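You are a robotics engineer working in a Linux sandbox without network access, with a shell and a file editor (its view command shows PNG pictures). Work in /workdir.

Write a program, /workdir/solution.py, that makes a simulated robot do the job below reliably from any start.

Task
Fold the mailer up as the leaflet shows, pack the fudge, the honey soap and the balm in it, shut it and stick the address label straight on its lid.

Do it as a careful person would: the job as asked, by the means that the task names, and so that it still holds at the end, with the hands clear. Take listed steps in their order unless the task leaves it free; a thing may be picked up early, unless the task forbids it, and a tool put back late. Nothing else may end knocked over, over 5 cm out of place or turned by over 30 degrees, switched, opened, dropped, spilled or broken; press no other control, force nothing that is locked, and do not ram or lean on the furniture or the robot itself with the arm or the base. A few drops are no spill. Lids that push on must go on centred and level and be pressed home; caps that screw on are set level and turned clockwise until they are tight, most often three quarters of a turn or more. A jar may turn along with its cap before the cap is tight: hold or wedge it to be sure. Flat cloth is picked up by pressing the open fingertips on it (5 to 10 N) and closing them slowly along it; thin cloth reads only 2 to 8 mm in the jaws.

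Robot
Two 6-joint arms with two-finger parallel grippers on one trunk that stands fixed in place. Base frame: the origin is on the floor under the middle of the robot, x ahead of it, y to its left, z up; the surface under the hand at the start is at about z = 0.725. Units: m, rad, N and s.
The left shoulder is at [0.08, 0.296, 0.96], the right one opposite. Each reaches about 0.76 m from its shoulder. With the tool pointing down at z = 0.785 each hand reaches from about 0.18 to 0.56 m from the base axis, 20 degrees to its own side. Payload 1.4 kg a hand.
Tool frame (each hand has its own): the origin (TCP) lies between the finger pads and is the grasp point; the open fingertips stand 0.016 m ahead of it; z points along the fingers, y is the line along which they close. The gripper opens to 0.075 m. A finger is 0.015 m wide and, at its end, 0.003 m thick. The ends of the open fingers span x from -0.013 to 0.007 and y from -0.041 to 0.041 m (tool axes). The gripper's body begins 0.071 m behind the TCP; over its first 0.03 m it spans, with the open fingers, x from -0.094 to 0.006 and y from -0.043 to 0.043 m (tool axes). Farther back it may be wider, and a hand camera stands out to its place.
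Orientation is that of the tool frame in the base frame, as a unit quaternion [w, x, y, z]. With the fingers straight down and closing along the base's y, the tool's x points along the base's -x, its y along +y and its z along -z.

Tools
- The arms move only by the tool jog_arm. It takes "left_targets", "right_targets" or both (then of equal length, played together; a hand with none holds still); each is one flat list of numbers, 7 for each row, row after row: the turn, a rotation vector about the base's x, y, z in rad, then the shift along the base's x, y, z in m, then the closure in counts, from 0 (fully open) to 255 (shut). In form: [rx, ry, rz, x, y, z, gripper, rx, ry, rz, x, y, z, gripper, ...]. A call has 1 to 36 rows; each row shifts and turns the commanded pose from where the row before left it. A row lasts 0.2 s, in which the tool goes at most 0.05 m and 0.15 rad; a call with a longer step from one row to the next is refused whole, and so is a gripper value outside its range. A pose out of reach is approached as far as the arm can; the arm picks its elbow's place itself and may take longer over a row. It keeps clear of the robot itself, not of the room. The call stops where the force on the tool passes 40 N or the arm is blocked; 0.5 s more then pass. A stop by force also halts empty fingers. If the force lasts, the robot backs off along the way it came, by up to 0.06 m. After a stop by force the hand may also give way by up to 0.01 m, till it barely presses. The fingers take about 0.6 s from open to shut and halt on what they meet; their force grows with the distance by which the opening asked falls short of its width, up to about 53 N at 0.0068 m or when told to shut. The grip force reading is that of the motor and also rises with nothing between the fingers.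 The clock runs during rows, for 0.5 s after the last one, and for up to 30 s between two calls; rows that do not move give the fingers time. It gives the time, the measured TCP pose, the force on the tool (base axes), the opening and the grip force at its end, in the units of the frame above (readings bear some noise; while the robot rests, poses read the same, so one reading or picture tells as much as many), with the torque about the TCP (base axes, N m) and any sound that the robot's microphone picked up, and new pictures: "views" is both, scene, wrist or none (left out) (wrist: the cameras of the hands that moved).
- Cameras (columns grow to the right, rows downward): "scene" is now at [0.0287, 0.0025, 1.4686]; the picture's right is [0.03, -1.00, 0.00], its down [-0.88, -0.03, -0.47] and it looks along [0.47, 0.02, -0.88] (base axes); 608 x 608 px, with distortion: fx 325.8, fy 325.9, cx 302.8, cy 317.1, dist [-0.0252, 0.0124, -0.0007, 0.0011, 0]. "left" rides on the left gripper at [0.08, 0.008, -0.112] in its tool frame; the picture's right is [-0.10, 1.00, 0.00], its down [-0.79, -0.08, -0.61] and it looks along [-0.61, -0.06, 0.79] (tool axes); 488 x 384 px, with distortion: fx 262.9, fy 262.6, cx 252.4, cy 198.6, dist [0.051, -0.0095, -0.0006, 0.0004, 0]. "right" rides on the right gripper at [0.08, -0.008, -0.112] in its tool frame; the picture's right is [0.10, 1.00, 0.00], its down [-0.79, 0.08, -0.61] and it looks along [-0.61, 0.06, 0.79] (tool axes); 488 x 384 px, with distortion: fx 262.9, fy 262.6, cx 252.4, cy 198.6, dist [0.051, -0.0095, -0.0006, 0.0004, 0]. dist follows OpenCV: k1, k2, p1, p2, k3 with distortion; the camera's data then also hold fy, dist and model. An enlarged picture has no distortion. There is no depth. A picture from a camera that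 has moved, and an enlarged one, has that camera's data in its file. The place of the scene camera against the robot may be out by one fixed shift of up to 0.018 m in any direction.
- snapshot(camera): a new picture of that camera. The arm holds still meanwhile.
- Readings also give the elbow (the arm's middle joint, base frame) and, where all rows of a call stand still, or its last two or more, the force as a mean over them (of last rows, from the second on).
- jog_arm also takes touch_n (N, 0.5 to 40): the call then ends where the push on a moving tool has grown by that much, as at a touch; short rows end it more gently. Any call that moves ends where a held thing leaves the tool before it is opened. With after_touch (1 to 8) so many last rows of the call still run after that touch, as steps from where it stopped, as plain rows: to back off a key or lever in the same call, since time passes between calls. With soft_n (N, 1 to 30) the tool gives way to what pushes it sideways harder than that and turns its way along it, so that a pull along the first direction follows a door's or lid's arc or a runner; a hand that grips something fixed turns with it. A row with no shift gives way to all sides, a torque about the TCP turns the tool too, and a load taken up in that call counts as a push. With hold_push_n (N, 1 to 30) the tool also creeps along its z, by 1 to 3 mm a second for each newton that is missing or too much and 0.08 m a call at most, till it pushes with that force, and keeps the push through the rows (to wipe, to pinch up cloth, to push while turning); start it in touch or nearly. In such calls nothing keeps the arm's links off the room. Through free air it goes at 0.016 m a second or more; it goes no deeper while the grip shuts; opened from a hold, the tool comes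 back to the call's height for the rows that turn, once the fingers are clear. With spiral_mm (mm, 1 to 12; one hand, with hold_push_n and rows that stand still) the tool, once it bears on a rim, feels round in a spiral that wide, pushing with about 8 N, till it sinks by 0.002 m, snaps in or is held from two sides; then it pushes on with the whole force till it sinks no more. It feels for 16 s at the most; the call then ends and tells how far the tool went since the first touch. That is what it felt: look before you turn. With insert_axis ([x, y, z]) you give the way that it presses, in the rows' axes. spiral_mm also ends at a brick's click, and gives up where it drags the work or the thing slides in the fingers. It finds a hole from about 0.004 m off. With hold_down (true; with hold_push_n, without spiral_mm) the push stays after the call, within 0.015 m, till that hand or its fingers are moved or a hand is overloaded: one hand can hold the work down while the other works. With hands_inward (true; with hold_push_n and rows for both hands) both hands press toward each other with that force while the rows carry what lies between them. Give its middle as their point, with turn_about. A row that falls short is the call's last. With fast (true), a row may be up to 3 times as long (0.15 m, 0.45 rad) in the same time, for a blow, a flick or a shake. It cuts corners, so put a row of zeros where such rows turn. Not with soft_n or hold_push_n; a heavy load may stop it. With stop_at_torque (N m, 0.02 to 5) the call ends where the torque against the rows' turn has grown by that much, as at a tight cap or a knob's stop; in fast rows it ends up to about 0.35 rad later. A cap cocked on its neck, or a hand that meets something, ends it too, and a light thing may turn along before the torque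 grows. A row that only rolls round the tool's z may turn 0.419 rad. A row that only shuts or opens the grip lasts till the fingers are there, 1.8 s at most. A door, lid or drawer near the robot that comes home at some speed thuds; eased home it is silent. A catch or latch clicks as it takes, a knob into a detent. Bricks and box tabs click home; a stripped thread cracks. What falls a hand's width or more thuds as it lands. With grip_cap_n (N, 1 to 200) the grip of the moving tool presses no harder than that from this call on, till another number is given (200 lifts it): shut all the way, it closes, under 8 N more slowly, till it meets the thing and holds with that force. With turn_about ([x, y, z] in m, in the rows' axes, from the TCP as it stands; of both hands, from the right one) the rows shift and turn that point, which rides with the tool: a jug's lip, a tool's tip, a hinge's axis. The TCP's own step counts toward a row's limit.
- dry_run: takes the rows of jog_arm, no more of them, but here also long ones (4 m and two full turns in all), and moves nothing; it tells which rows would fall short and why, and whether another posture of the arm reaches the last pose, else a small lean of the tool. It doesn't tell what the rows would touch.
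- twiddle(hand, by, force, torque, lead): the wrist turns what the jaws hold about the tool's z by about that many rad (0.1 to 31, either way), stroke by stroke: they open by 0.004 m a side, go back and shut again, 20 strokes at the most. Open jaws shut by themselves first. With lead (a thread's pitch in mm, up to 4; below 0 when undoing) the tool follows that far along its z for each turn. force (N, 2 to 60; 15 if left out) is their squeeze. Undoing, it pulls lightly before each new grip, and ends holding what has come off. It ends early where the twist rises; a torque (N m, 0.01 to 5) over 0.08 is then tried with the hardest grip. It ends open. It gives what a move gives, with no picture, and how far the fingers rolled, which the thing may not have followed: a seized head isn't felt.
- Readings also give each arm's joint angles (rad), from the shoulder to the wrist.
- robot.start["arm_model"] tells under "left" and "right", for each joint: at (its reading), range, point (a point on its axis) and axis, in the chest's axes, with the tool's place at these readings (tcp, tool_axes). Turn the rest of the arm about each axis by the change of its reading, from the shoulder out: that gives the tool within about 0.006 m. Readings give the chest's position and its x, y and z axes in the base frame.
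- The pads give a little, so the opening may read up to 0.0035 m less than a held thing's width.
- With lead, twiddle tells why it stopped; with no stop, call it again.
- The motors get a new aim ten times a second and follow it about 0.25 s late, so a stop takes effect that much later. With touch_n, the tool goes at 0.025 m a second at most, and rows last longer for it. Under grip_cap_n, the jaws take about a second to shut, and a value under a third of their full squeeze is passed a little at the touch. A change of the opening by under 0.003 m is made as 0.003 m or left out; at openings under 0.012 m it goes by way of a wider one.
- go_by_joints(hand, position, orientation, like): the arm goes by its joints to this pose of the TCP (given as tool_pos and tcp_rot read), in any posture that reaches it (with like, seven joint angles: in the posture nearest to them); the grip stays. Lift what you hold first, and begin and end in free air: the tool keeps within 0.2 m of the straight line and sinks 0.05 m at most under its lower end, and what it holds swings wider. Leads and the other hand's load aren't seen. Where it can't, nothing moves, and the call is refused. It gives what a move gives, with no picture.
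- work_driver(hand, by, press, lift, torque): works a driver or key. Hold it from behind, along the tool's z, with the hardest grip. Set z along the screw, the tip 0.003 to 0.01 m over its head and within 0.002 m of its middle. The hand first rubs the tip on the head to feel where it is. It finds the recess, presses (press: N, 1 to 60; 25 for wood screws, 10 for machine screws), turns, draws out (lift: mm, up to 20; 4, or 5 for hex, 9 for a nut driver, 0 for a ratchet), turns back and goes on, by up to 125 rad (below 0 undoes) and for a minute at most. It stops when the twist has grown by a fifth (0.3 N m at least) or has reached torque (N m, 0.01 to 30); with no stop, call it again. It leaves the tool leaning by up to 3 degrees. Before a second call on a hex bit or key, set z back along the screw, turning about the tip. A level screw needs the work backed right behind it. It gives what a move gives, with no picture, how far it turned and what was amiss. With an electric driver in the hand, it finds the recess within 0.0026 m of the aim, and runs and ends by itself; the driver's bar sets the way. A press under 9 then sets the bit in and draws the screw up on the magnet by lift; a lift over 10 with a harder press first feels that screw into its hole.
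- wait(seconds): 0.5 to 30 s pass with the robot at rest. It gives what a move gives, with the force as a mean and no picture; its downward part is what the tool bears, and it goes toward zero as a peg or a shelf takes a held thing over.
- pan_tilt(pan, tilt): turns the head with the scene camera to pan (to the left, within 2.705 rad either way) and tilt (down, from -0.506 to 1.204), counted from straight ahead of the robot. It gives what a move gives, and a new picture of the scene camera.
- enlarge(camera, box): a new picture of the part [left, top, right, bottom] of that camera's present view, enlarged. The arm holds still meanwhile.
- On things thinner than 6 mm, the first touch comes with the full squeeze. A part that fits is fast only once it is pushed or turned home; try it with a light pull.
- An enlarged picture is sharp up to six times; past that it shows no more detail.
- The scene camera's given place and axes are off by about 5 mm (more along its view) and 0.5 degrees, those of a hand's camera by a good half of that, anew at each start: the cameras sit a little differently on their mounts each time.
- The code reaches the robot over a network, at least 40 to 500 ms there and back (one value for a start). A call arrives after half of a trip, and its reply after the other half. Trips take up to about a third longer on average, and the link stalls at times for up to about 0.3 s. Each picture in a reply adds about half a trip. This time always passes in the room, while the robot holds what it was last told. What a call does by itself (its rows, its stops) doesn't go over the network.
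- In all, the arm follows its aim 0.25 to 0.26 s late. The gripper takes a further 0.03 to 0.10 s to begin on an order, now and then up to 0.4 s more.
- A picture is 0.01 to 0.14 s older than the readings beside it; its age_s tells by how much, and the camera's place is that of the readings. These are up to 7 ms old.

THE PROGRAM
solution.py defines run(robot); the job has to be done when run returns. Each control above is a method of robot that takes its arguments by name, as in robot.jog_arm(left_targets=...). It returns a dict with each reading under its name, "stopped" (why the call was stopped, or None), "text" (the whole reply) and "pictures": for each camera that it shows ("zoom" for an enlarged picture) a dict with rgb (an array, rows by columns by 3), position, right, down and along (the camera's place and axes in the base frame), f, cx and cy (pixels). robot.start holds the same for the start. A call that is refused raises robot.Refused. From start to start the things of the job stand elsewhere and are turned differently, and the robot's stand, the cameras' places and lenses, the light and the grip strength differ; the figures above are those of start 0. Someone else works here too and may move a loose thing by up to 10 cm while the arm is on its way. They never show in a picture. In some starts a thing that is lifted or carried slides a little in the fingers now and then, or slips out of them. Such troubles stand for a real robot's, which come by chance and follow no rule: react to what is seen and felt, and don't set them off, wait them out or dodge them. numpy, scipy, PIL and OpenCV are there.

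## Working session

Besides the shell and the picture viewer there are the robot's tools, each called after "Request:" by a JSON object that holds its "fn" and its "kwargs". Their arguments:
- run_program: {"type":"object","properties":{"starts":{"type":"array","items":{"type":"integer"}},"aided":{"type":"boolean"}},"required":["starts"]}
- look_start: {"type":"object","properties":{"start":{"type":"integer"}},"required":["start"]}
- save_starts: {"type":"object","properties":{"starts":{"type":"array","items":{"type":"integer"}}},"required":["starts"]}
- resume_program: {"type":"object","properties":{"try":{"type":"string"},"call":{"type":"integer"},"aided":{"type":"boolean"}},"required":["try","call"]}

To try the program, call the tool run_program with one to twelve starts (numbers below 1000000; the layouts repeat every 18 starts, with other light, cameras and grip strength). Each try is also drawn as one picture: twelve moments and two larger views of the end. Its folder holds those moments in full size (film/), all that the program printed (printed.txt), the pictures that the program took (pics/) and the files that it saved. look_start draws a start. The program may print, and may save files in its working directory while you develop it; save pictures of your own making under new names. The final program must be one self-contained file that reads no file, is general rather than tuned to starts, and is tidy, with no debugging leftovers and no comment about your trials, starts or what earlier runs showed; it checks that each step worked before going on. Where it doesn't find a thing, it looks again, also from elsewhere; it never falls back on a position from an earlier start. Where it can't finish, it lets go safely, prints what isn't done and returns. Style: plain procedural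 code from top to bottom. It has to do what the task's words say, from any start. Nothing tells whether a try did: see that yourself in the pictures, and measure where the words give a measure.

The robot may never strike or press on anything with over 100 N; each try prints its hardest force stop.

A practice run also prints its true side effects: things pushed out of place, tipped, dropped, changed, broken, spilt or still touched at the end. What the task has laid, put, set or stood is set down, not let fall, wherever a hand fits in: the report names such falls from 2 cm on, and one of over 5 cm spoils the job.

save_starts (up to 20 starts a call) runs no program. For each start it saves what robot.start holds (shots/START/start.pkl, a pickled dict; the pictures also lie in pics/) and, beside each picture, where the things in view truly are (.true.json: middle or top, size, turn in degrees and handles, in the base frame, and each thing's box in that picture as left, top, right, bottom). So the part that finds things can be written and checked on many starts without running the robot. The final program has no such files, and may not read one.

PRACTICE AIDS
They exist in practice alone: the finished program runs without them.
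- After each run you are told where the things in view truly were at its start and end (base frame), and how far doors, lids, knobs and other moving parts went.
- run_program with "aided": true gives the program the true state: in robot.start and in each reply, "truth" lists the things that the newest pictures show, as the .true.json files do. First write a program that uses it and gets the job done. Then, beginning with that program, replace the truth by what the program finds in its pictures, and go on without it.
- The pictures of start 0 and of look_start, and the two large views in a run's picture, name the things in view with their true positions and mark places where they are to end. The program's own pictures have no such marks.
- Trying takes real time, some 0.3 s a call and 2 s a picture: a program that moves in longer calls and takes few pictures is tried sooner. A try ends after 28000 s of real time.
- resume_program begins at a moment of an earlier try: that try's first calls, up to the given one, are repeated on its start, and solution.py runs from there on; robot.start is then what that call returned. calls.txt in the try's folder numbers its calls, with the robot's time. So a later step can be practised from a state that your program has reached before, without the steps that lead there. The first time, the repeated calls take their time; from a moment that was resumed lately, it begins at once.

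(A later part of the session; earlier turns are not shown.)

Request:
{"fn": "run_program", "kwargs": {"starts": [85,86,87,88,89,90,91,92,93,94,95,96], "aided": true}}

```text
start 85: the program ran to its end; ended at 1256 s after 663 calls; force stops 0; side effects: none; picture: runs/157_start85/film.png
truly, at the start (base frame, m): mailer middle [0.36, -0.066, 0.726], turned -65.0 degrees; fudge middle [0.376, 0.374, 0.734], turned -60.0 degrees; mailer inside top [0.364, -0.064, 0.728], turned -65.0 degrees; honey soap middle [0.568, 0.225, 0.734], turned 23.0 degrees; balm middle [0.228, 0.334, 0.734], turned 83.0 degrees; address label middle [0.426, -0.395, 0.8], turned -76.0 degrees; mailer front wall middle [0.281, -0.103, 0.726], turned to 0.0 degrees (shut 90.0, open 0.0); mailer left front ear middle [0.233, 0.002, 0.726], turned to -0.0 degrees (shut 90.0, open 0.0); mailer back wall middle [0.44, -0.029, 0.726], turned to -0.0 degrees (shut 90.0, open 0.0); mailer left outer wall middle [0.308, 0.048, 0.726], turned to -0.0 degrees (shut 90.0, open 0.0); mailer right front ear middle [0.33, -0.207, 0.726], turned to -0.0 degrees (shut 90.0, open 0.0); mailer right outer wall middle [0.413, -0.179, 0.726], turned to -0.0 degrees (shut 90.0, open 0.0); mailer left wall top middle [0.293, 0.079, 0.726], turned to 0.0 degrees (shut 90.0, open 0.0); mailer left back ear middle [0.391, 0.075, 0.726], turned to 0.0 degrees (shut 90.0, open 0.0); mailer right wall top middle [0.427, -0.211, 0.726], turned to 0.0 degrees (shut 90.0, open 0.0); mailer right back ear middle [0.487, -0.134, 0.726], turned to 0.0 degrees (shut 90.0, open 0.0)
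truly, at the end (base frame, m): mailer middle [0.389, 0.041, 0.726], turned -91.0 degrees; balm middle [0.397, 0.093, 0.737], turned 81.0 degrees; address label middle [0.382, 0.02, 0.789], turned -91.0 degrees; label feeder middle [0.465, -0.386, 0.762], turned -76.0 degrees; mailer left wall top middle [0.39, 0.131, 0.79], turned to 89.1 degrees (shut 90.0, open 0.0); mailer left front ear middle [0.358, 0.132, 0.757], turned to 89.5 degrees (shut 90.0, open 0.0); mailer left outer wall middle [0.39, 0.135, 0.758], turned to 89.6 degrees (shut 90.0, open 0.0); mailer left inner wall middle [0.39, 0.128, 0.759], turned to 90.2 degrees (shut 90.0, open 0.0); mailer left lid wing middle [0.391, 0.121, 0.764], turned to 94.8 degrees (shut 90.0, open 0.0)
truly, parts that move: mailer front wall turns from 90 (shut) to 0 (open) degrees: 0 at the start, 0 to 136.9 on the way, 89.3 at the end; mailer left front ear turns from 90 (shut) to 0 (open) degrees: -0 at the start, -4.3 to 149.3 on the way, 89.5 at the end; mailer back wall turns from 90 (shut) to 0 (open) degrees: -0 at the start, -0 to 153.3 on the way, 91 at the end; mailer left outer wall turns from 90 (shut) to 0 (open) degrees: -0 at the start, -0 to 90.5 on the way, 89.6 at the end; mailer right front ear turns from 90 (shut) to 0 (open) degrees: -0 at the start, -4.3 to 150.7 on the way, 89.5 at the end; mailer right outer wall turns from 90 (shut) to 0 (open) degrees: -0 at the start, -0 to 90.4 on the way, 89.6 at the end; mailer left wall top turns from 90 (shut) to 0 (open) degrees: 0 at the start, 0 to 99 on the way, 89.1 at the end; mailer left back ear turns from 90 (shut) to 0 (open) degrees: 0 at the start, -45.3 to 149.9 on the way, 89.5 at the end
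ALL DONE

start 86: the program ran to its end; ended at 1144 s after 696 calls; force stops 0; side effects: none; picture: runs/157_start86/film.png
truly, at the start (base frame, m): mailer middle [0.449, -0.126, 0.726], turned -76.0 degrees; fudge middle [0.533, 0.338, 0.734], turned -161.0 degrees; mailer inside top [0.453, -0.125, 0.728], turned -76.0 degrees; honey soap middle [0.599, 0.113, 0.734], turned -142.0 degrees; balm middle [0.445, 0.208, 0.734], turned 59.0 degrees; address label middle [0.586, -0.429, 0.8], turned -75.0 degrees; mailer left inner wall middle [0.402, 0.063, 0.726], turned to 0.0 degrees (shut 90.0, open 0.0); mailer left wall top middle [0.41, 0.029, 0.726], turned to 0.0 degrees (shut 90.0, open 0.0); mailer left outer wall middle [0.419, -0.004, 0.726], turned to -0.0 degrees (shut 90.0, open 0.0); mailer front wall middle [0.364, -0.147, 0.726], turned to 0.0 degrees (shut 90.0, open 0.0); mailer left front ear middle [0.337, -0.035, 0.726], turned to -0.0 degrees (shut 90.0, open 0.0); mailer left back ear middle [0.505, 0.007, 0.726], turned to 0.0 degrees (shut 90.0, open 0.0); mailer right front ear middle [0.393, -0.258, 0.726], turned to -0.0 degrees (shut 90.0, open 0.0); mailer right outer wall middle [0.48, -0.247, 0.726], turned to -0.0 degrees (shut 90.0, open 0.0); mailer left lid wing middle [0.593, 0.019, 0.726], turned to 0.0 degrees (shut 90.0, open 0.0); mailer right wall top middle [0.488, -0.281, 0.726], turned to 0.0 degrees (shut 90.0, open 0.0)
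truly, at the end (base frame, m): mailer middle [0.391, 0.038, 0.726], turned -93.0 degrees; balm middle [0.399, 0.087, 0.737], turned -32.0 degrees; address label middle [0.39, 0.02, 0.789], turned -93.0 degrees; label feeder middle [0.625, -0.418, 0.762], turned -75.0 degrees; mailer left wall top middle [0.395, 0.128, 0.79], turned to 87.7 degrees (shut 90.0, open 0.0); mailer left front ear middle [0.363, 0.13, 0.757], turned to 89.5 degrees (shut 90.0, open 0.0); mailer left outer wall middle [0.395, 0.132, 0.758], turned to 89.6 degrees (shut 90.0, open 0.0); mailer left inner wall middle [0.395, 0.125, 0.759], turned to 91.6 degrees (shut 90.0, open 0.0); mailer left lid wing middle [0.396, 0.12, 0.764], turned to 91.5 degrees (shut 90.0, open 0.0)
truly, parts that move: mailer left inner wall turns from 90 (shut) to 0 (open) degrees: 0 at the start, 0 to 111.3 on the way, 91.6 at the end; mailer left wall top turns from 90 (shut) to 0 (open) degrees: 0 at the start, 0 to 97.8 on the way, 87.7 at the end; mailer left outer wall turns from 90 (shut) to 0 (open) degrees: -0 at the start, -0 to 90.4 on the way, 89.6 at the end; mailer front wall turns from 90 (shut) to 0 (open) degrees: 0 at the start, 0 to 138.5 on the way, 89.3 at the end; mailer left front ear turns from 90 (shut) to 0 (open) degrees: -0 at the start, -7.3 to 149.8 on the way, 89.5 at the end; mailer left back ear turns from 90 (shut) to 0 (open) degrees: 0 at the start, -43.3 to 147.8 on the way, 89.5 at the end; mailer right front ear turns from 90 (shut) to 0 (open) degrees: -0 at the start, -7.3 to 146.3 on the way, 89.5 at the end; mailer right outer wall turns from 90 (shut) to 0 (open) degrees: -0 at the start, -0 to 90.4 on the way, 89.6 at the end
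ALL DONE

start 87: the program ran to its end; ended at 1363 s after 780 calls; force stops 0; side effects: none; picture: runs/157_start87/film.png
truly, at the start (base frame, m): mailer middle [0.299, 0.044, 0.726], turned -106.0 degrees; fudge middle [0.525, 0.278, 0.734], turned -86.0 degrees; mailer inside top [0.303, 0.043, 0.728], turned -106.0 degrees; honey soap middle [0.402, 0.307, 0.734], turned -36.0 degrees; balm middle [0.206, 0.425, 0.734], turned 22.0 degrees; address label middle [0.301, -0.318, 0.8], turned -57.0 degrees; mailer right outer wall middle [0.264, -0.076, 0.726], turned to -0.0 degrees (shut 90.0, open 0.0); mailer right wall top middle [0.254, -0.11, 0.726], turned to 0.0 degrees (shut 90.0, open 0.0); mailer right front ear middle [0.184, -0.042, 0.726], turned to -0.0 degrees (shut 90.0, open 0.0); mailer right back ear middle [0.35, -0.09, 0.726], turned to 0.0 degrees (shut 90.0, open 0.0); mailer right inner wall middle [0.245, -0.142, 0.726], turned to 0.0 degrees (shut 90.0, open 0.0); mailer front wall middle [0.215, 0.068, 0.726], turned to 0.0 degrees (shut 90.0, open 0.0); mailer back wall middle [0.384, 0.02, 0.726], turned to -0.0 degrees (shut 90.0, open 0.0); mailer right lid wing middle [0.437, -0.106, 0.726], turned to 0.0 degrees (shut 90.0, open 0.0); mailer left inner wall middle [0.353, 0.231, 0.726], turned to 0.0 degrees (shut 90.0, open 0.0); mailer lid middle [0.466, -0.004, 0.726], turned to -0.0 degrees (shut 90.0, open 0.0)
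truly, at the end (base frame, m): mailer middle [0.411, 0.031, 0.726], turned -78.0 degrees; balm middle [0.406, 0.081, 0.737], turned -116.0 degrees; address label middle [0.413, 0.012, 0.789], turned -78.0 degrees; label feeder middle [0.335, -0.296, 0.762], turned -57.0 degrees; mailer left wall top middle [0.392, 0.119, 0.79], turned to 84.7 degrees (shut 90.0, open 0.0); mailer left outer wall middle [0.392, 0.122, 0.758], turned to 89.6 degrees (shut 90.0, open 0.0); mailer left front ear middle [0.361, 0.112, 0.757], turned to 89.5 degrees (shut 90.0, open 0.0); mailer left inner wall middle [0.393, 0.115, 0.759], turned to 94.6 degrees (shut 90.0, open 0.0)
truly, parts that move: mailer right outer wall turns from 90 (shut) to 0 (open) degrees: -0 at the start, -0 to 90.4 on the way, 89.6 at the end; mailer right wall top turns from 90 (shut) to 0 (open) degrees: 0 at the start, -0.3 to 99.4 on the way, 90.7 at the end; mailer right front ear turns from 90 (shut) to 0 (open) degrees: -0 at the start, -5.7 to 150.4 on the way, 89.5 at the end; mailer right back ear turns from 90 (shut) to 0 (open) degrees: 0 at the start, -27.2 to 148.9 on the way, 89.5 at the end; mailer right inner wall turns from 90 (shut) to 0 (open) degrees: 0 at the start, 0 to 116 on the way, 88.6 at the end; mailer front wall turns from 90 (shut) to 0 (open) degrees: 0 at the start, 0 to 137.7 on the way, 89.3 at the end; mailer back wall turns from 90 (shut) to 0 (open) degrees: -0 at the start, -0.1 to 152.5 on the way, 91.1 at the end; mailer right lid wing turns from 90 (shut) to 0 (open) degrees: 0 at the start, -1.2 to 159.2 on the way, 89.8 at the end
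ALL DONE

start 88: the program ran to its end; ended at 1211 s after 706 calls; force stops 0; side effects: none; picture: runs/157_start88/film.png
truly, at the start (base frame, m): mailer middle [0.351, -0.007, 0.726], turned -115.0 degrees; fudge middle [0.506, 0.278, 0.734], turned 34.0 degrees; mailer inside top [0.355, -0.008, 0.728], turned -115.0 degrees; honey soap middle [0.253, 0.307, 0.734], turned 83.0 degrees; balm middle [0.331, 0.482, 0.734], turned 98.0 degrees; address label middle [0.371, -0.367, 0.8], turned -74.0 degrees; label feeder middle [0.41, -0.356, 0.762], turned -74.0 degrees; mailer left inner wall middle [0.434, 0.169, 0.726], turned to 0.0 degrees (shut 90.0, open 0.0); mailer left front ear middle [0.322, 0.134, 0.726], turned to -0.0 degrees (shut 90.0, open 0.0); mailer left wall top middle [0.419, 0.138, 0.726], turned to 0.0 degrees (shut 90.0, open 0.0); mailer left outer wall middle [0.404, 0.106, 0.726], turned to -0.0 degrees (shut 90.0, open 0.0); mailer left back ear middle [0.478, 0.06, 0.726], turned to 0.0 degrees (shut 90.0, open 0.0); mailer front wall middle [0.272, 0.031, 0.726], turned to 0.0 degrees (shut 90.0, open 0.0); mailer right lid wing middle [0.464, -0.177, 0.726], turned to 0.0 degrees (shut 90.0, open 0.0); mailer right inner wall middle [0.268, -0.182, 0.726], turned to 0.0 degrees (shut 90.0, open 0.0); mailer right back ear middle [0.38, -0.148, 0.726], turned to 0.0 degrees (shut 90.0, open 0.0)
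truly, at the end (base frame, m): mailer middle [0.392, -0.053, 0.726], turned -78.0 degrees; balm middle [0.388, -0.003, 0.737], turned 19.0 degrees; address label middle [0.395, -0.071, 0.789], turned -78.0 degrees; label feeder middle [0.41, -0.356, 0.762], turned -74.0 degrees; mailer right wall top middle [0.411, -0.142, 0.789], turned to 91.1 degrees (shut 90.0, open 0.0); mailer right front ear middle [0.38, -0.148, 0.757], turned to 89.5 degrees (shut 90.0, open 0.0); mailer right outer wall middle [0.412, -0.145, 0.758], turned to 89.6 degrees (shut 90.0, open 0.0); mailer right inner wall middle [0.41, -0.138, 0.758], turned to 88.2 degrees (shut 90.0, open 0.0); mailer right lid wing middle [0.41, -0.131, 0.764], turned to 95.6 degrees (shut 90.0, open 0.0)
truly, parts that move: mailer left inner wall turns from 90 (shut) to 0 (open) degrees: 0 at the start, 0 to 113.9 on the way, 95.3 at the end; mailer left front ear turns from 90 (shut) to 0 (open) degrees: -0 at the start, -5.5 to 150.4 on the way, 89.5 at the end; mailer left wall top turns from 90 (shut) to 0 (open) degrees: 0 at the start, 0 to 97.6 on the way, 84 at the end; mailer left outer wall turns from 90 (shut) to 0 (open) degrees: -0 at the start, -0 to 90.5 on the way, 89.6 at the end; mailer left back ear turns from 90 (shut) to 0 (open) degrees: 0 at the start, -43.4 to 148.8 on the way, 89.5 at the end; mailer front wall turns from 90 (shut) to 0 (open) degrees: 0 at the start, 0 to 137.6 on the way, 89.3 at the end; mailer right lid wing turns from 90 (shut) to 0 (open) degrees: 0 at the start, -1.2 to 160.9 on the way, 95.6 at the end; mailer right inner wall turns from 90 (shut) to 0 (open) degrees: 0 at the start, -0.2 to 113.1 on the way, 88.2 at the end
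FAILED fold the right side wall the right hand cannot reach [ 448. -230.  906.]
ALL DONE

start 89: the program ran to its end; ended at 1189 s after 662 calls; force stops 0; side effects: none; picture: runs/157_start89/film.png
truly, at the start (base frame, m): mailer middle [0.371, 0.065, 0.726], turned -106.0 degrees; fudge middle [0.63, 0.26, 0.734], turned 62.0 degrees; mailer inside top [0.375, 0.064, 0.728], turned -106.0 degrees; honey soap middle [0.499, 0.432, 0.734], turned 93.0 degrees; balm middle [0.287, 0.353, 0.734], turned 31.0 degrees; address label middle [0.368, -0.361, 0.8], turned -88.0 degrees; mailer right front ear middle [0.256, -0.021, 0.726], turned to -0.0 degrees (shut 90.0, open 0.0); mailer right outer wall middle [0.337, -0.055, 0.726], turned to -0.0 degrees (shut 90.0, open 0.0); mailer right wall top middle [0.327, -0.088, 0.726], turned to 0.0 degrees (shut 90.0, open 0.0); mailer right inner wall middle [0.317, -0.121, 0.726], turned to 0.0 degrees (shut 90.0, open 0.0); mailer front wall middle [0.287, 0.09, 0.726], turned to 0.0 degrees (shut 90.0, open 0.0); mailer right back ear middle [0.423, -0.069, 0.726], turned to 0.0 degrees (shut 90.0, open 0.0); mailer back wall middle [0.456, 0.041, 0.726], turned to -0.0 degrees (shut 90.0, open 0.0); mailer left front ear middle [0.32, 0.2, 0.726], turned to -0.0 degrees (shut 90.0, open 0.0); mailer left wall top middle [0.416, 0.219, 0.726], turned to 0.0 degrees (shut 90.0, open 0.0); mailer left inner wall middle [0.425, 0.252, 0.726], turned to 0.0 degrees (shut 90.0, open 0.0)
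truly, at the end (base frame, m): mailer middle [0.423, 0.007, 0.726], turned -92.0 degrees; balm middle [0.429, 0.055, 0.737], turned -119.0 degrees; address label middle [0.421, -0.011, 0.789], turned -92.0 degrees; label feeder middle [0.408, -0.36, 0.762], turned -88.0 degrees; mailer left wall top middle [0.426, 0.097, 0.79], turned to 89.7 degrees (shut 90.0, open 0.0); mailer left front ear middle [0.394, 0.098, 0.757], turned to 89.5 degrees (shut 90.0, open 0.0)
truly, parts that move: mailer right front ear turns from 90 (shut) to 0 (open) degrees: -0 at the start, -14.5 to 150.2 on the way, 89.5 at the end; mailer right outer wall turns from 90 (shut) to 0 (open) degrees: -0 at the start, -0 to 90.4 on the way, 89.6 at the end; mailer right wall top turns from 90 (shut) to 0 (open) degrees: 0 at the start, 0 to 99.5 on the way, 90.8 at the end; mailer right inner wall turns from 90 (shut) to 0 (open) degrees: 0 at the start, 0 to 106.2 on the way, 88.5 at the end; mailer front wall turns from 90 (shut) to 0 (open) degrees: 0 at the start, 0 to 141.9 on the way, 89.4 at the end; mailer right back ear turns from 90 (shut) to 0 (open) degrees: 0 at the start, -28.3 to 147.7 on the way, 89.5 at the end; mailer back wall turns from 90 (shut) to 0 (open) degrees: -0 at the start, -0 to 153 on the way, 91 at the end; mailer left front ear turns from 90 (shut) to 0 (open) degrees: -0 at the start, -14.5 to 148.8 on the way, 89.5 at the end
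ALL DONE

start 90: the program ran to its end; ended at 1286 s after 680 calls; force stops 0; side effects: none; picture: runs/157_start90/film.png
truly, at the start (base frame, m): mailer middle [0.406, -0.031, 0.726], turned -90.0 degrees; fudge middle [0.55, 0.192, 0.734], turned 158.0 degrees; mailer inside top [0.41, -0.031, 0.728], turned -90.0 degrees; honey soap middle [0.38, 0.367, 0.734], turned -55.0 degrees; balm middle [0.502, 0.295, 0.734], turned 175.0 degrees; address label middle [0.464, -0.336, 0.8], turned -123.0 degrees; mailer right front ear middle [0.319, -0.146, 0.726], turned to -0.0 degrees (shut 90.0, open 0.0); mailer front wall middle [0.318, -0.031, 0.726], turned to 0.0 degrees (shut 90.0, open 0.0); mailer right outer wall middle [0.406, -0.156, 0.726], turned to -0.0 degrees (shut 90.0, open 0.0); mailer right wall top middle [0.406, -0.19, 0.726], turned to 0.0 degrees (shut 90.0, open 0.0); mailer left inner wall middle [0.405, 0.164, 0.726], turned to 0.0 degrees (shut 90.0, open 0.0); mailer right inner wall middle [0.406, -0.225, 0.726], turned to 0.0 degrees (shut 90.0, open 0.0); mailer left wall top middle [0.405, 0.129, 0.726], turned to 0.0 degrees (shut 90.0, open 0.0); mailer left front ear middle [0.319, 0.084, 0.726], turned to -0.0 degrees (shut 90.0, open 0.0); mailer left outer wall middle [0.406, 0.094, 0.726], turned to -0.0 degrees (shut 90.0, open 0.0); mailer right back ear middle [0.493, -0.145, 0.726], turned to 0.0 degrees (shut 90.0, open 0.0)
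truly, at the end (base frame, m): mailer middle [0.431, 0.018, 0.726], turned -93.0 degrees; balm middle [0.441, 0.065, 0.737], turned 81.0 degrees; address label middle [0.432, -0.001, 0.79], turned -93.0 degrees; label feeder middle [0.498, -0.358, 0.762], turned -124.0 degrees; mailer left wall top middle [0.436, 0.108, 0.79], turned to 89.9 degrees (shut 90.0, open 0.0); mailer left front ear middle [0.405, 0.11, 0.757], turned to 89.5 degrees (shut 90.0, open 0.0)
truly, parts that move: mailer right front ear turns from 90 (shut) to 0 (open) degrees: -0 at the start, -11.3 to 151.2 on the way, 89.5 at the end; mailer front wall turns from 90 (shut) to 0 (open) degrees: 0 at the start, 0 to 140.4 on the way, 89.3 at the end; mailer right outer wall turns from 90 (shut) to 0 (open) degrees: -0 at the start, -0.1 to 90.4 on the way, 89.6 at the end; mailer right wall top turns from 90 (shut) to 0 (open) degrees: 0 at the start, 0 to 99.5 on the way, 91 at the end; mailer left inner wall turns from 90 (shut) to 0 (open) degrees: 0 at the start, 0 to 113.4 on the way, 89.4 at the end; mailer right inner wall turns from 90 (shut) to 0 (open) degrees: 0 at the start, -0.1 to 113 on the way, 88.4 at the end; mailer left wall top turns from 90 (shut) to 0 (open) degrees: 0 at the start, 0 to 98.3 on the way, 89.9 at the end; mailer left front ear turns from 90 (shut) to 0 (open) degrees: -0 at the start, -11.3 to 149.5 on the way, 89.5 at the end
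ALL DONE

start 91: the program ran to its end; ended at 1491 s after 774 calls; force stops 0; side effects: none; picture: runs/157_start91/film.png
truly, at the start (base frame, m): mailer middle [0.337, -0.008, 0.726], turned -115.0 degrees; fudge middle [0.491, 0.413, 0.734], turned 173.0 degrees; mailer inside top [0.341, -0.009, 0.728], turned -115.0 degrees; honey soap middle [0.326, 0.395, 0.734], turned 41.0 degrees; balm middle [0.422, 0.311, 0.734], turned -79.0 degrees; address label middle [0.413, -0.265, 0.8], turned -107.0 degrees; mailer front wall middle [0.258, 0.03, 0.726], turned to 0.0 degrees (shut 90.0, open 0.0); mailer right front ear middle [0.21, -0.075, 0.727], turned to -0.0 degrees (shut 90.0, open 0.0); mailer right outer wall middle [0.284, -0.121, 0.727], turned to 0.0 degrees (shut 90.0, open 0.0); mailer right wall top middle [0.269, -0.152, 0.727], turned to 0.0 degrees (shut 90.0, open 0.0); mailer right inner wall middle [0.255, -0.183, 0.727], turned to 0.0 degrees (shut 90.0, open 0.0); mailer back wall middle [0.417, -0.045, 0.726], turned to 0.0 degrees (shut 90.0, open 0.0); mailer right back ear middle [0.367, -0.149, 0.727], turned to 0.0 degrees (shut 90.0, open 0.0); mailer left front ear middle [0.308, 0.133, 0.727], turned to 0.0 degrees (shut 90.0, open 0.0); mailer left outer wall middle [0.391, 0.105, 0.727], turned to 0.0 degrees (shut 90.0, open 0.0); mailer left inner wall middle [0.42, 0.168, 0.727], turned to 0.0 degrees (shut 90.0, open 0.0)
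truly, at the end (base frame, m): mailer middle [0.396, 0.057, 0.726], turned -94.0 degrees; balm middle [0.405, 0.103, 0.737], turned -126.0 degrees; address label middle [0.394, 0.037, 0.789], turned -94.0 degrees; label feeder middle [0.451, -0.277, 0.762], turned -107.0 degrees; mailer left wall top middle [0.402, 0.147, 0.79], turned to 83.5 degrees (shut 90.0, open 0.0); mailer left front ear middle [0.371, 0.149, 0.757], turned to 89.5 degrees (shut 90.0, open 0.0); mailer left outer wall middle [0.403, 0.15, 0.758], turned to 89.6 degrees (shut 90.0, open 0.0); mailer left inner wall middle [0.402, 0.143, 0.759], turned to 95.8 degrees (shut 90.0, open 0.0); mailer left lid wing middle [0.403, 0.136, 0.764], turned to 95.4 degrees (shut 90.0, open 0.0)
truly, parts that move: mailer front wall turns from 90 (shut) to 0 (open) degrees: 0 at the start, 0 to 143.5 on the way, 89.3 at the end; mailer right front ear turns from 90 (shut) to 0 (open) degrees: -0 at the start, -19.5 to 147.3 on the way, 89.5 at the end; mailer right outer wall turns from 90 (shut) to 0 (open) degrees: 0 at the start, -0.1 to 90.4 on the way, 89.6 at the end; mailer right wall top turns from 90 (shut) to 0 (open) degrees: 0 at the start, -0.3 to 99.3 on the way, 91.2 at the end; mailer right inner wall turns from 90 (shut) to 0 (open) degrees: 0 at the start, 0 to 113.5 on the way, 88.2 at the end; mailer back wall turns from 90 (shut) to 0 (open) degrees: 0 at the start, -0.1 to 152.4 on the way, 91.1 at the end; mailer right back ear turns from 90 (shut) to 0 (open) degrees: 0 at the start, -26.9 to 148 on the way, 89.5 at the end; mailer left front ear turns from 90 (shut) to 0 (open) degrees: 0 at the start, -19.5 to 150.9 on the way, 89.5 at the end
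FAILED fold the left ears and side wall the left back ear did not go round
FAILED fold the right wing the right hand cannot reach [540. -64. 905.]
ALL DONE

start 92: the program ran to its end; ended at 1530 s after 722 calls; force stops 0; side effects: none; picture: runs/157_start92/film.png
truly, at the start (base frame, m): mailer middle [0.371, -0.03, 0.726], turned -70.0 degrees; fudge middle [0.318, 0.319, 0.734], turned 156.0 degrees; mailer inside top [0.375, -0.029, 0.728], turned -70.0 degrees; honey soap middle [0.419, 0.416, 0.734], turned 41.0 degrees; balm middle [0.516, 0.304, 0.734], turned -77.0 degrees; address label middle [0.325, -0.293, 0.8], turned -122.0 degrees; mailer front wall middle [0.289, -0.06, 0.726], turned to 0.0 degrees (shut 90.0, open 0.0); mailer right front ear middle [0.329, -0.168, 0.726], turned to -0.0 degrees (shut 90.0, open 0.0); mailer right outer wall middle [0.414, -0.148, 0.726], turned to -0.0 degrees (shut 90.0, open 0.0); mailer right wall top middle [0.426, -0.181, 0.726], turned to 0.0 degrees (shut 90.0, open 0.0); mailer left front ear middle [0.251, 0.048, 0.726], turned to -0.0 degrees (shut 90.0, open 0.0); mailer left inner wall middle [0.305, 0.152, 0.726], turned to 0.0 degrees (shut 90.0, open 0.0); mailer back wall middle [0.454, 0.0, 0.726], turned to -0.0 degrees (shut 90.0, open 0.0); mailer left wall top middle [0.317, 0.12, 0.726], turned to 0.0 degrees (shut 90.0, open 0.0); mailer left outer wall middle [0.329, 0.087, 0.726], turned to -0.0 degrees (shut 90.0, open 0.0); mailer right back ear middle [0.492, -0.109, 0.726], turned to 0.0 degrees (shut 90.0, open 0.0)
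truly, at the end (base frame, m): mailer middle [0.384, 0.038, 0.726], turned -94.0 degrees; balm middle [0.393, 0.086, 0.737], turned -170.0 degrees; address label middle [0.383, 0.019, 0.789], turned -95.0 degrees; label feeder middle [0.359, -0.315, 0.762], turned -122.0 degrees; mailer left wall top middle [0.391, 0.128, 0.79], turned to 87.3 degrees (shut 90.0, open 0.0); mailer left front ear middle [0.359, 0.131, 0.757], turned to 89.5 degrees (shut 90.0, open 0.0); mailer left outer wall middle [0.391, 0.132, 0.758], turned to 89.6 degrees (shut 90.0, open 0.0); mailer left inner wall middle [0.391, 0.124, 0.759], turned to 92.0 degrees (shut 90.0, open 0.0); mailer left lid wing middle [0.391, 0.118, 0.764], turned to 94.8 degrees (shut 90.0, open 0.0)
truly, parts that move: mailer front wall turns from 90 (shut) to 0 (open) degrees: 0 at the start, 0 to 141.4 on the way, 89.3 at the end; mailer right front ear turns from 90 (shut) to 0 (open) degrees: -0 at the start, -13.4 to 148.8 on the way, 89.5 at the end; mailer right outer wall turns from 90 (shut) to 0 (open) degrees: -0 at the start, -0 to 90.5 on the way, 89.6 at the end; mailer right wall top turns from 90 (shut) to 0 (open) degrees: 0 at the start, 0 to 99.4 on the way, 90.8 at the end; mailer left front ear turns from 90 (shut) to 0 (open) degrees: -0 at the start, -13.4 to 152 on the way, 89.5 at the end; mailer left inner wall turns from 90 (shut) to 0 (open) degrees: 0 at the start, -0.1 to 113.5 on the way, 92 at the end; mailer back wall turns from 90 (shut) to 0 (open) degrees: -0 at the start, -0.1 to 152.4 on the way, 91.1 at the end; mailer left wall top turns from 90 (shut) to 0 (open) degrees: 0 at the start, 0 to 96.8 on the way, 87.3 at the end
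ALL DONE

start 93: the program ran to its end; ended at 1301 s after 753 calls; force stops 0; side effects: none; picture: runs/157_start93/film.png
truly, at the start (base frame, m): mailer middle [0.273, -0.121, 0.726], turned -97.0 degrees; fudge middle [0.429, 0.136, 0.734], turned -81.0 degrees; mailer inside top [0.277, -0.121, 0.728], turned -97.0 degrees; honey soap middle [0.207, 0.241, 0.734], turned 128.0 degrees; balm middle [0.36, 0.41, 0.734], turned 176.0 degrees; address label middle [0.34, -0.417, 0.8], turned -118.0 degrees; mailer back wall middle [0.36, -0.131, 0.726], turned to -0.0 degrees (shut 90.0, open 0.0); mailer left inner wall middle [0.296, 0.072, 0.726], turned to 0.0 degrees (shut 90.0, open 0.0); mailer left wall top middle [0.292, 0.038, 0.726], turned to 0.0 degrees (shut 90.0, open 0.0); mailer lid middle [0.446, -0.141, 0.726], turned to -0.0 degrees (shut 90.0, open 0.0); mailer right back ear middle [0.345, -0.245, 0.726], turned to 0.0 degrees (shut 90.0, open 0.0); mailer left outer wall middle [0.287, 0.003, 0.726], turned to -0.0 degrees (shut 90.0, open 0.0); mailer right lid wing middle [0.434, -0.246, 0.726], turned to 0.0 degrees (shut 90.0, open 0.0); mailer left back ear middle [0.372, -0.017, 0.726], turned to 0.0 degrees (shut 90.0, open 0.0); mailer left lid wing middle [0.459, -0.037, 0.726], turned to 0.0 degrees (shut 90.0, open 0.0); mailer right outer wall middle [0.258, -0.245, 0.726], turned to -0.0 degrees (shut 90.0, open 0.0)
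truly, at the end (base frame, m): mailer middle [0.393, 0.039, 0.726], turned -93.0 degrees; balm middle [0.4, 0.084, 0.737], turned 83.0 degrees; address label middle [0.391, 0.022, 0.789], turned -93.0 degrees; label feeder middle [0.376, -0.436, 0.762], turned -118.0 degrees; mailer left wall top middle [0.398, 0.13, 0.79], turned to 87.8 degrees (shut 90.0, open 0.0); mailer left outer wall middle [0.398, 0.133, 0.758], turned to 89.6 degrees (shut 90.0, open 0.0); mailer left inner wall middle [0.398, 0.126, 0.759], turned to 91.5 degrees (shut 90.0, open 0.0); mailer left lid wing middle [0.398, 0.121, 0.764], turned to 91.8 degrees (shut 90.0, open 0.0)
truly, parts that move: mailer back wall turns from 90 (shut) to 0 (open) degrees: -0 at the start, -0.1 to 152.7 on the way, 91.2 at the end; mailer left inner wall turns from 90 (shut) to 0 (open) degrees: 0 at the start, 0 to 108.9 on the way, 91.5 at the end; mailer left wall top turns from 90 (shut) to 0 (open) degrees: 0 at the start, 0 to 97.8 on the way, 87.8 at the end; mailer lid turns from 90 (shut) to 0 (open) degrees: -0 at the start, -49.7 to 91.3 on the way, 91.1 at the end; mailer right back ear turns from 90 (shut) to 0 (open) degrees: 0 at the start, -27.5 to 152.5 on the way, 89.5 at the end; mailer left outer wall turns from 90 (shut) to 0 (open) degrees: -0 at the start, -0 to 90.5 on the way, 89.6 at the end; mailer right lid wing turns from 90 (shut) to 0 (open) degrees: 0 at the start, 0 to 160.6 on the way, 95.4 at the end; mailer left back ear turns from 90 (shut) to 0 (open) degrees: 0 at the start, -43.7 to 147.8 on the way, 89.5 at the end
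FAILED make room stopped in row 4 (left hand): the held thing left the tool; the commanded pose is now the measured o
FAILED shut the lid the lid has jammed
FAILED stick the label on the controller broke the call off; the robot may have moved
FAILED stick the label on the controller broke the call off; the robot may have moved
FAILED stick the label on the controller broke the call off; the robot may have moved
FAILED stick the label on the controller broke the call off; the robot may have moved
FAILED stick the label on the controller broke the call off; the robot may have moved
FAILED stick the label on the controller broke the call off; the robot may have moved
GAVE UP label stick the label on

start 94: the program ran to its end; ended at 1470 s after 787 calls; force stops 0; side effects: none; picture: runs/157_start94/film.png
truly, at the start (base frame, m): mailer middle [0.419, 0.044, 0.726], turned -95.0 degrees; fudge middle [0.51, 0.509, 0.734], turned 154.0 degrees; mailer inside top [0.423, 0.043, 0.728], turned -95.0 degrees; honey soap middle [0.605, 0.284, 0.734], turned 11.0 degrees; balm middle [0.405, 0.397, 0.734], turned 101.0 degrees; address label middle [0.572, -0.241, 0.8], turned -61.0 degrees; mailer left inner wall middle [0.435, 0.237, 0.726], turned to 0.0 degrees (shut 90.0, open 0.0); mailer left wall top middle [0.433, 0.203, 0.726], turned to 0.0 degrees (shut 90.0, open 0.0); mailer left front ear middle [0.342, 0.166, 0.726], turned to -0.0 degrees (shut 90.0, open 0.0); mailer left outer wall middle [0.43, 0.168, 0.726], turned to -0.0 degrees (shut 90.0, open 0.0); mailer left back ear middle [0.515, 0.151, 0.726], turned to 0.0 degrees (shut 90.0, open 0.0); mailer front wall middle [0.332, 0.051, 0.726], turned to 0.0 degrees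 (shut 90.0, open 0.0); mailer right inner wall middle [0.403, -0.15, 0.726], turned to 0.0 degrees (shut 90.0, open 0.0); label feeder middle [0.607, -0.221, 0.762], turned -61.0 degrees; mailer left lid wing middle [0.602, 0.134, 0.726], turned to 0.0 degrees (shut 90.0, open 0.0); mailer back wall middle [0.507, 0.036, 0.726], turned to -0.0 degrees (shut 90.0, open 0.0)
truly, at the end (base frame, m): mailer middle [0.428, 0.016, 0.726], turned -95.0 degrees; balm middle [0.438, 0.064, 0.737], turned 6.0 degrees; address label middle [0.426, -0.005, 0.789], turned -94.0 degrees; mailer left wall top middle [0.435, 0.106, 0.79], turned to 90.3 degrees (shut 90.0, open 0.0)
truly, parts that move: mailer left inner wall turns from 90 (shut) to 0 (open) degrees: 0 at the start, 0 to 114.1 on the way, 89.1 at the end; mailer left wall top turns from 90 (shut) to 0 (open) degrees: 0 at the start, -0.3 to 96.5 on the way, 90.3 at the end; mailer left front ear turns from 90 (shut) to 0 (open) degrees: -0 at the start, -14.9 to 146.9 on the way, 89.5 at the end; mailer left outer wall turns from 90 (shut) to 0 (open) degrees: -0 at the start, -0 to 90.6 on the way, 89.6 at the end; mailer left back ear turns from 90 (shut) to 0 (open) degrees: 0 at the start, -43.5 to 150.9 on the way, 89.5 at the end; mailer front wall turns from 90 (shut) to 0 (open) degrees: 0 at the start, 0 to 142.1 on the way, 89.3 at the end; mailer right inner wall turns from 90 (shut) to 0 (open) degrees: 0 at the start, 0 to 110 on the way, 88 at the end; mailer left lid wing turns from 90 (shut) to 0 (open) degrees: 0 at the start, 0 to 161 on the way, 93.7 at the end
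FAILED raise the front wall the front wall does not stand
ALL DONE

start 95: the program ran to its end; ended at 1749 s after 876 calls; force stops 0; side effects: none; picture: runs/157_start95/film.png
truly, at the start (base frame, m): mailer middle [0.306, -0.028, 0.726], turned -120.0 degrees; fudge middle [0.445, 0.267, 0.734], turned 16.0 degrees; mailer inside top [0.309, -0.03, 0.728], turned -120.0 degrees; honey soap middle [0.288, 0.272, 0.734], turned 141.0 degrees; balm middle [0.5, 0.152, 0.734], turned 79.0 degrees; address label middle [0.359, -0.339, 0.8], turned -110.0 degrees; mailer right back ear middle [0.323, -0.171, 0.726], turned to 0.0 degrees (shut 90.0, open 0.0); mailer back wall middle [0.382, -0.072, 0.726], turned to -0.0 degrees (shut 90.0, open 0.0); mailer right lid wing middle [0.404, -0.207, 0.726], turned to 0.0 degrees (shut 90.0, open 0.0); mailer lid middle [0.457, -0.116, 0.726], turned to -0.0 degrees (shut 90.0, open 0.0); mailer right outer wall middle [0.243, -0.137, 0.726], turned to -0.0 degrees (shut 90.0, open 0.0); mailer right wall top middle [0.226, -0.167, 0.726], turned to 0.0 degrees (shut 90.0, open 0.0); mailer tuck flap middle [0.528, -0.157, 0.726], turned to -0.0 degrees (shut 90.0, open 0.0); mailer right inner wall middle [0.209, -0.196, 0.726], turned to 0.0 degrees (shut 90.0, open 0.0); label feeder middle [0.397, -0.353, 0.762], turned -110.0 degrees; mailer left back ear middle [0.438, 0.028, 0.726], turned to 0.0 degrees (shut 90.0, open 0.0)
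truly, at the end (base frame, m): mailer middle [0.384, 0.043, 0.726], turned -95.0 degrees; balm middle [0.394, 0.092, 0.737], turned -17.0 degrees; address label middle [0.381, 0.024, 0.789], turned -95.0 degrees; label feeder middle [0.397, -0.353, 0.762], turned -110.0 degrees; mailer left wall top middle [0.392, 0.133, 0.79], turned to 87.2 degrees (shut 90.0, open 0.0); mailer left front ear middle [0.36, 0.135, 0.757], turned to 89.5 degrees (shut 90.0, open 0.0); mailer left outer wall middle [0.392, 0.136, 0.758], turned to 89.6 degrees (shut 90.0, open 0.0); mailer left inner wall middle [0.391, 0.129, 0.759], turned to 92.2 degrees (shut 90.0, open 0.0); mailer left lid wing middle [0.392, 0.122, 0.765], turned to 95.4 degrees (shut 90.0, open 0.0)
truly, parts that move: mailer right back ear turns from 90 (shut) to 0 (open) degrees: 0 at the start, -27.1 to 149.8 on the way, 89.5 at the end; mailer back wall turns from 90 (shut) to 0 (open) degrees: -0 at the start, -0.1 to 152.5 on the way, 91 at the end; mailer right lid wing turns from 90 (shut) to 0 (open) degrees: 0 at the start, -1 to 160.4 on the way, 95.4 at the end; mailer lid turns from 90 (shut) to 0 (open) degrees: -0 at the start, -50.9 to 91.4 on the way, 90.9 at the end; mailer right outer wall turns from 90 (shut) to 0 (open) degrees: -0 at the start, -0.1 to 90.4 on the way, 89.6 at the end; mailer right wall top turns from 90 (shut) to 0 (open) degrees: 0 at the start, -0.3 to 99.4 on the way, 91.3 at the end; mailer tuck flap turns from 90 (shut) to 0 (open) degrees: -0 at the start, -1.1 to 134.7 on the way, 88.7 at the end; mailer right inner wall turns from 90 (shut) to 0 (open) degrees: 0 at the start, 0 to 112.6 on the way, 88.1 at the end
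FAILED raise the front wall stopped in row 5 (left hand): the held thing left the tool; the commanded pose is now the measured o
ALL DONE

start 96: the program ran to its end; ended at 1570 s after 812 calls; force stops 0; side effects: none; picture: runs/157_start96/film.png
truly, at the start (base frame, m): mailer middle [0.248, 0.053, 0.726], turned -102.0 degrees; fudge middle [0.497, 0.289, 0.734], turned -84.0 degrees; mailer inside top [0.252, 0.052, 0.728], turned -102.0 degrees; honey soap middle [0.257, 0.349, 0.734], turned 101.0 degrees; balm middle [0.32, 0.455, 0.734], turned 98.0 degrees; address label middle [0.489, -0.233, 0.8], turned -116.0 degrees; mailer back wall middle [0.334, 0.034, 0.726], turned to -0.0 degrees (shut 90.0, open 0.0); mailer right outer wall middle [0.221, -0.069, 0.726], turned to -0.0 degrees (shut 90.0, open 0.0); mailer right back ear middle [0.307, -0.078, 0.726], turned to 0.0 degrees (shut 90.0, open 0.0); mailer left inner wall middle [0.289, 0.243, 0.726], turned to 0.0 degrees (shut 90.0, open 0.0); mailer front wall middle [0.162, 0.072, 0.726], turned to 0.0 degrees (shut 90.0, open 0.0); mailer right wall top middle [0.213, -0.103, 0.726], turned to 0.0 degrees (shut 90.0, open 0.0); mailer left wall top middle [0.282, 0.209, 0.726], turned to 0.0 degrees (shut 90.0, open 0.0); mailer lid middle [0.418, 0.015, 0.726], turned to -0.0 degrees (shut 90.0, open 0.0); mailer right inner wall middle [0.206, -0.136, 0.726], turned to 0.0 degrees (shut 90.0, open 0.0); mailer left back ear middle [0.357, 0.147, 0.726], turned to 0.0 degrees (shut 90.0, open 0.0)
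truly, at the end (base frame, m): mailer middle [0.41, 0.008, 0.726], turned -100.0 degrees; balm middle [0.423, 0.058, 0.737], turned -31.0 degrees; address label middle [0.406, -0.01, 0.789], turned -100.0 degrees; label feeder middle [0.526, -0.25, 0.762], turned -116.0 degrees
truly, parts that move: mailer back wall turns from 90 (shut) to 0 (open) degrees: -0 at the start, -0.1 to 152.6 on the way, 91.1 at the end; mailer right outer wall turns from 90 (shut) to 0 (open) degrees: -0 at the start, -0.1 to 90.4 on the way, 89.6 at the end; mailer right back ear turns from 90 (shut) to 0 (open) degrees: 0 at the start, -27.4 to 148.3 on the way, 89.5 at the end; mailer left inner wall turns from 90 (shut) to 0 (open) degrees: 0 at the start, 0 to 113.3 on the way, 90.7 at the end; mailer front wall turns from 90 (shut) to 0 (open) degrees: 0 at the start, 0 to 140.6 on the way, 89.3 at the end; mailer right wall top turns from 90 (shut) to 0 (open) degrees: 0 at the start, -0.3 to 99.4 on the way, 91.4 at the end; mailer left wall top turns from 90 (shut) to 0 (open) degrees: 0 at the start, -0.3 to 98.6 on the way, 88.7 at the end; mailer lid turns from 90 (shut) to 0 (open) degrees: -0 at the start, -50.2 to 91.3 on the way, 91.3 at the end
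FAILED pack the fudge stopped in row 4 (left hand): the held thing left the tool; the commanded pose is now the measured o
ALL DONE
```

```bash
cd /workdir; tail -40 runs/157_start93/log.txt | cut -c1-200; echo; tail -40 runs/157_start93/calls.txt | cut -c1-220
```

```text
   found label [ 344.  -415.1] -28 0.87
   hover label 0.77 [-6.7 -1.6  5.7] 0.9 (-15, -1) 40 30
     in hand [ -3.7 -25.5  17.4] q [ 11.3  19.1 163.9 -34.  131.1 -58.2] lag 2.2
   LAB 701 around [-0.2  0.7  2.8] 49.0 (array([ -30.1, -458.2,   75.5]), -25, 0, [0.799, 0.801])
   LAB 703 bent [-0.5  0.8 -2.4] 49.0 (array([ -28. , -459.1,   83.5]), -25, 0, [0.8, 0.816])
     in hand [ -5. -17.  21.] q [ 10.   12.4 162.8 -27.  130.5 -59.7] lag 1.6
   LAB 705 shut [-2.5 -1.4  3.1] 0.4 (array([ -27. , -460. ,   84.5]), -26, 0, [0.8, 0.819])
     in hand [-6.4  3.8 26.6] q [ 10.1 -11.3 156.8   2.7 130.4 -59.5] lag 2.3
   LAB 707 lifted [ 0.2 -0.1 -2.7] 0.4 (array([ -36.2, -455.5,  136.5]), -26, 45, [0.831, 0.891])
   look 0.0 False
   slide 0.42 [-0.1 -1.6 -0.6] -0.0
     in hand [-6.2  3.1 28.4] q [ 66.2  52.   79.7  44.  148.9 -17.9] lag 2.2
   LAB 712 above [0.4 0.3 0.7] 0.4 (array([  6. , -19.7, 101.5]), 0, 37, [0.801, 0.851])
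   slide 0.49 [-0.   0.6  0. ] -0.0
   LAB 717 flat [ 0.4 -0.2  1.3] 0.4 (array([  0.9, -17. ,  74.5]), 0, 3, [0.79, 0.807])
T 717  B=91 F=89 Li=92 Lw=92 Lo=90 Lt=88 L=91 Ri=88 Ro=90 Rt=92
   LAB 721 pinned [ 1.  -0.5 -0.8] 0.4 (array([ -0.1, -17. ,  71.5]), 0, 2, [0.788, 0.803])
   LAB 729 left [ 1.4 -1.8  1. ] 8.4 (array([ -1.1, -17.1,  64.5]), 0, 2, [0.787, 0.791])
Could not stick the label on: the controller broke the call off; the robot may have moved.
T 731  box[393, 39, 726],-93,0 B=91 F=89 Li=92 Lw=92 Lo=90 Lt=88 L=91 Ri=88 Rw=95 Ro=90 Rt=91 T=88
Could not stick the label on: the controller broke the call off; the robot may have moved.
T 734  box[393, 39, 726],-93,0 Li=92 Lw=92 Lo=90 Lt=88
   look 0.0 False
  SEEN stock [390.5  42. ] -2.5 lw=102 l=96 rw=94
T 736  box[393, 39, 726],-93,0 Lfe=90 Li=92 Lw=92 Lo=90 Lt=88
   on lid 0.78 [-1.6  0.4] -0.0
Could not stick the label on: the controller broke the call off; the robot may have moved.
T 739  box[393, 39, 726],-93,0 B=91 F=89 Li=92 Lw=92 Lo=90 Lt=88 L=91 Ri=88 Rw=95 Ro=90 Rt=91 T=88
Could not stick the label on: the controller broke the call off; the robot may have moved.
T 742  box[393, 39, 726],-93,0 Li=92 Lw=92 Lo=90 Lt=88
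   look 0.0 False
  SEEN stock [390.5  42. ] -2.5 lw=102 l=97 rw=94
T 744  box[393, 39, 726],-93,0 Lfe=90 Li=92 Lw=92 Lo=90 Lt=88
   on lid 0.78 [-1.6  0.4] -0.0
Could not stick the label on: the controller broke the call off; the robot may have moved.
T 747  box[393, 39, 726],-93,0 B=91 F=89 Li=92 Lw=92 Lo=90 Lt=88 L=91 Ri=88 Rw=95 Ro=90 Rt=91 T=88
Could not stick the label on: the controller broke the call off; the robot may have moved.
T 750  box[393, 39, 726],-93,0 Li=92 Lw=92 Lo=90 Lt=88
FAILED label stick the label on
T 752  box[393, 39, 726],-93,0 Li=92 Lw=92 Lo=90 Lt=88

706 1236.5 s enlarge
707 1240.4 s jog_arm
708 1241.7 s jog_arm
709 1241.8 s enlarge
710 1242.1 s enlarge
711 1243.3 s jog_arm
712 1244.4 s jog_arm
713 1247.3 s jog_arm
714 1247.5 s enlarge
715 1247.7 s enlarge
716 1251.6 s jog_arm
717 1253.1 s jog_arm
718 1254.5 s jog_arm
719 1254.7 s enlarge
720 1256.1 s jog_arm
721 1258.3 s jog_arm
722 1259.6 s jog_arm
723 1260.5 s jog_arm
724 1264.2 s jog_arm
725 1265.5 s jog_arm
726 1269.8 s jog_arm
727 1270.0 s enlarge
728 1274.8 s enlarge
729 1275.1 s enlarge
730 1279.5 s enlarge
731 1279.8 s enlarge
732 1280.1 s enlarge
733 1280.7 s enlarge
734 1285.0 s enlarge
735 1285.3 s enlarge
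736 1289.8 s enlarge
737 1290.1 s enlarge
738 1290.3 s enlarge
739 1290.9 s enlarge
740 1295.3 s enlarge
741 1295.6 s enlarge
742 1299.5 s enlarge
743 1299.8 s enlarge
744 1300.1 s enlarge
745 1300.4 s enlarge
```

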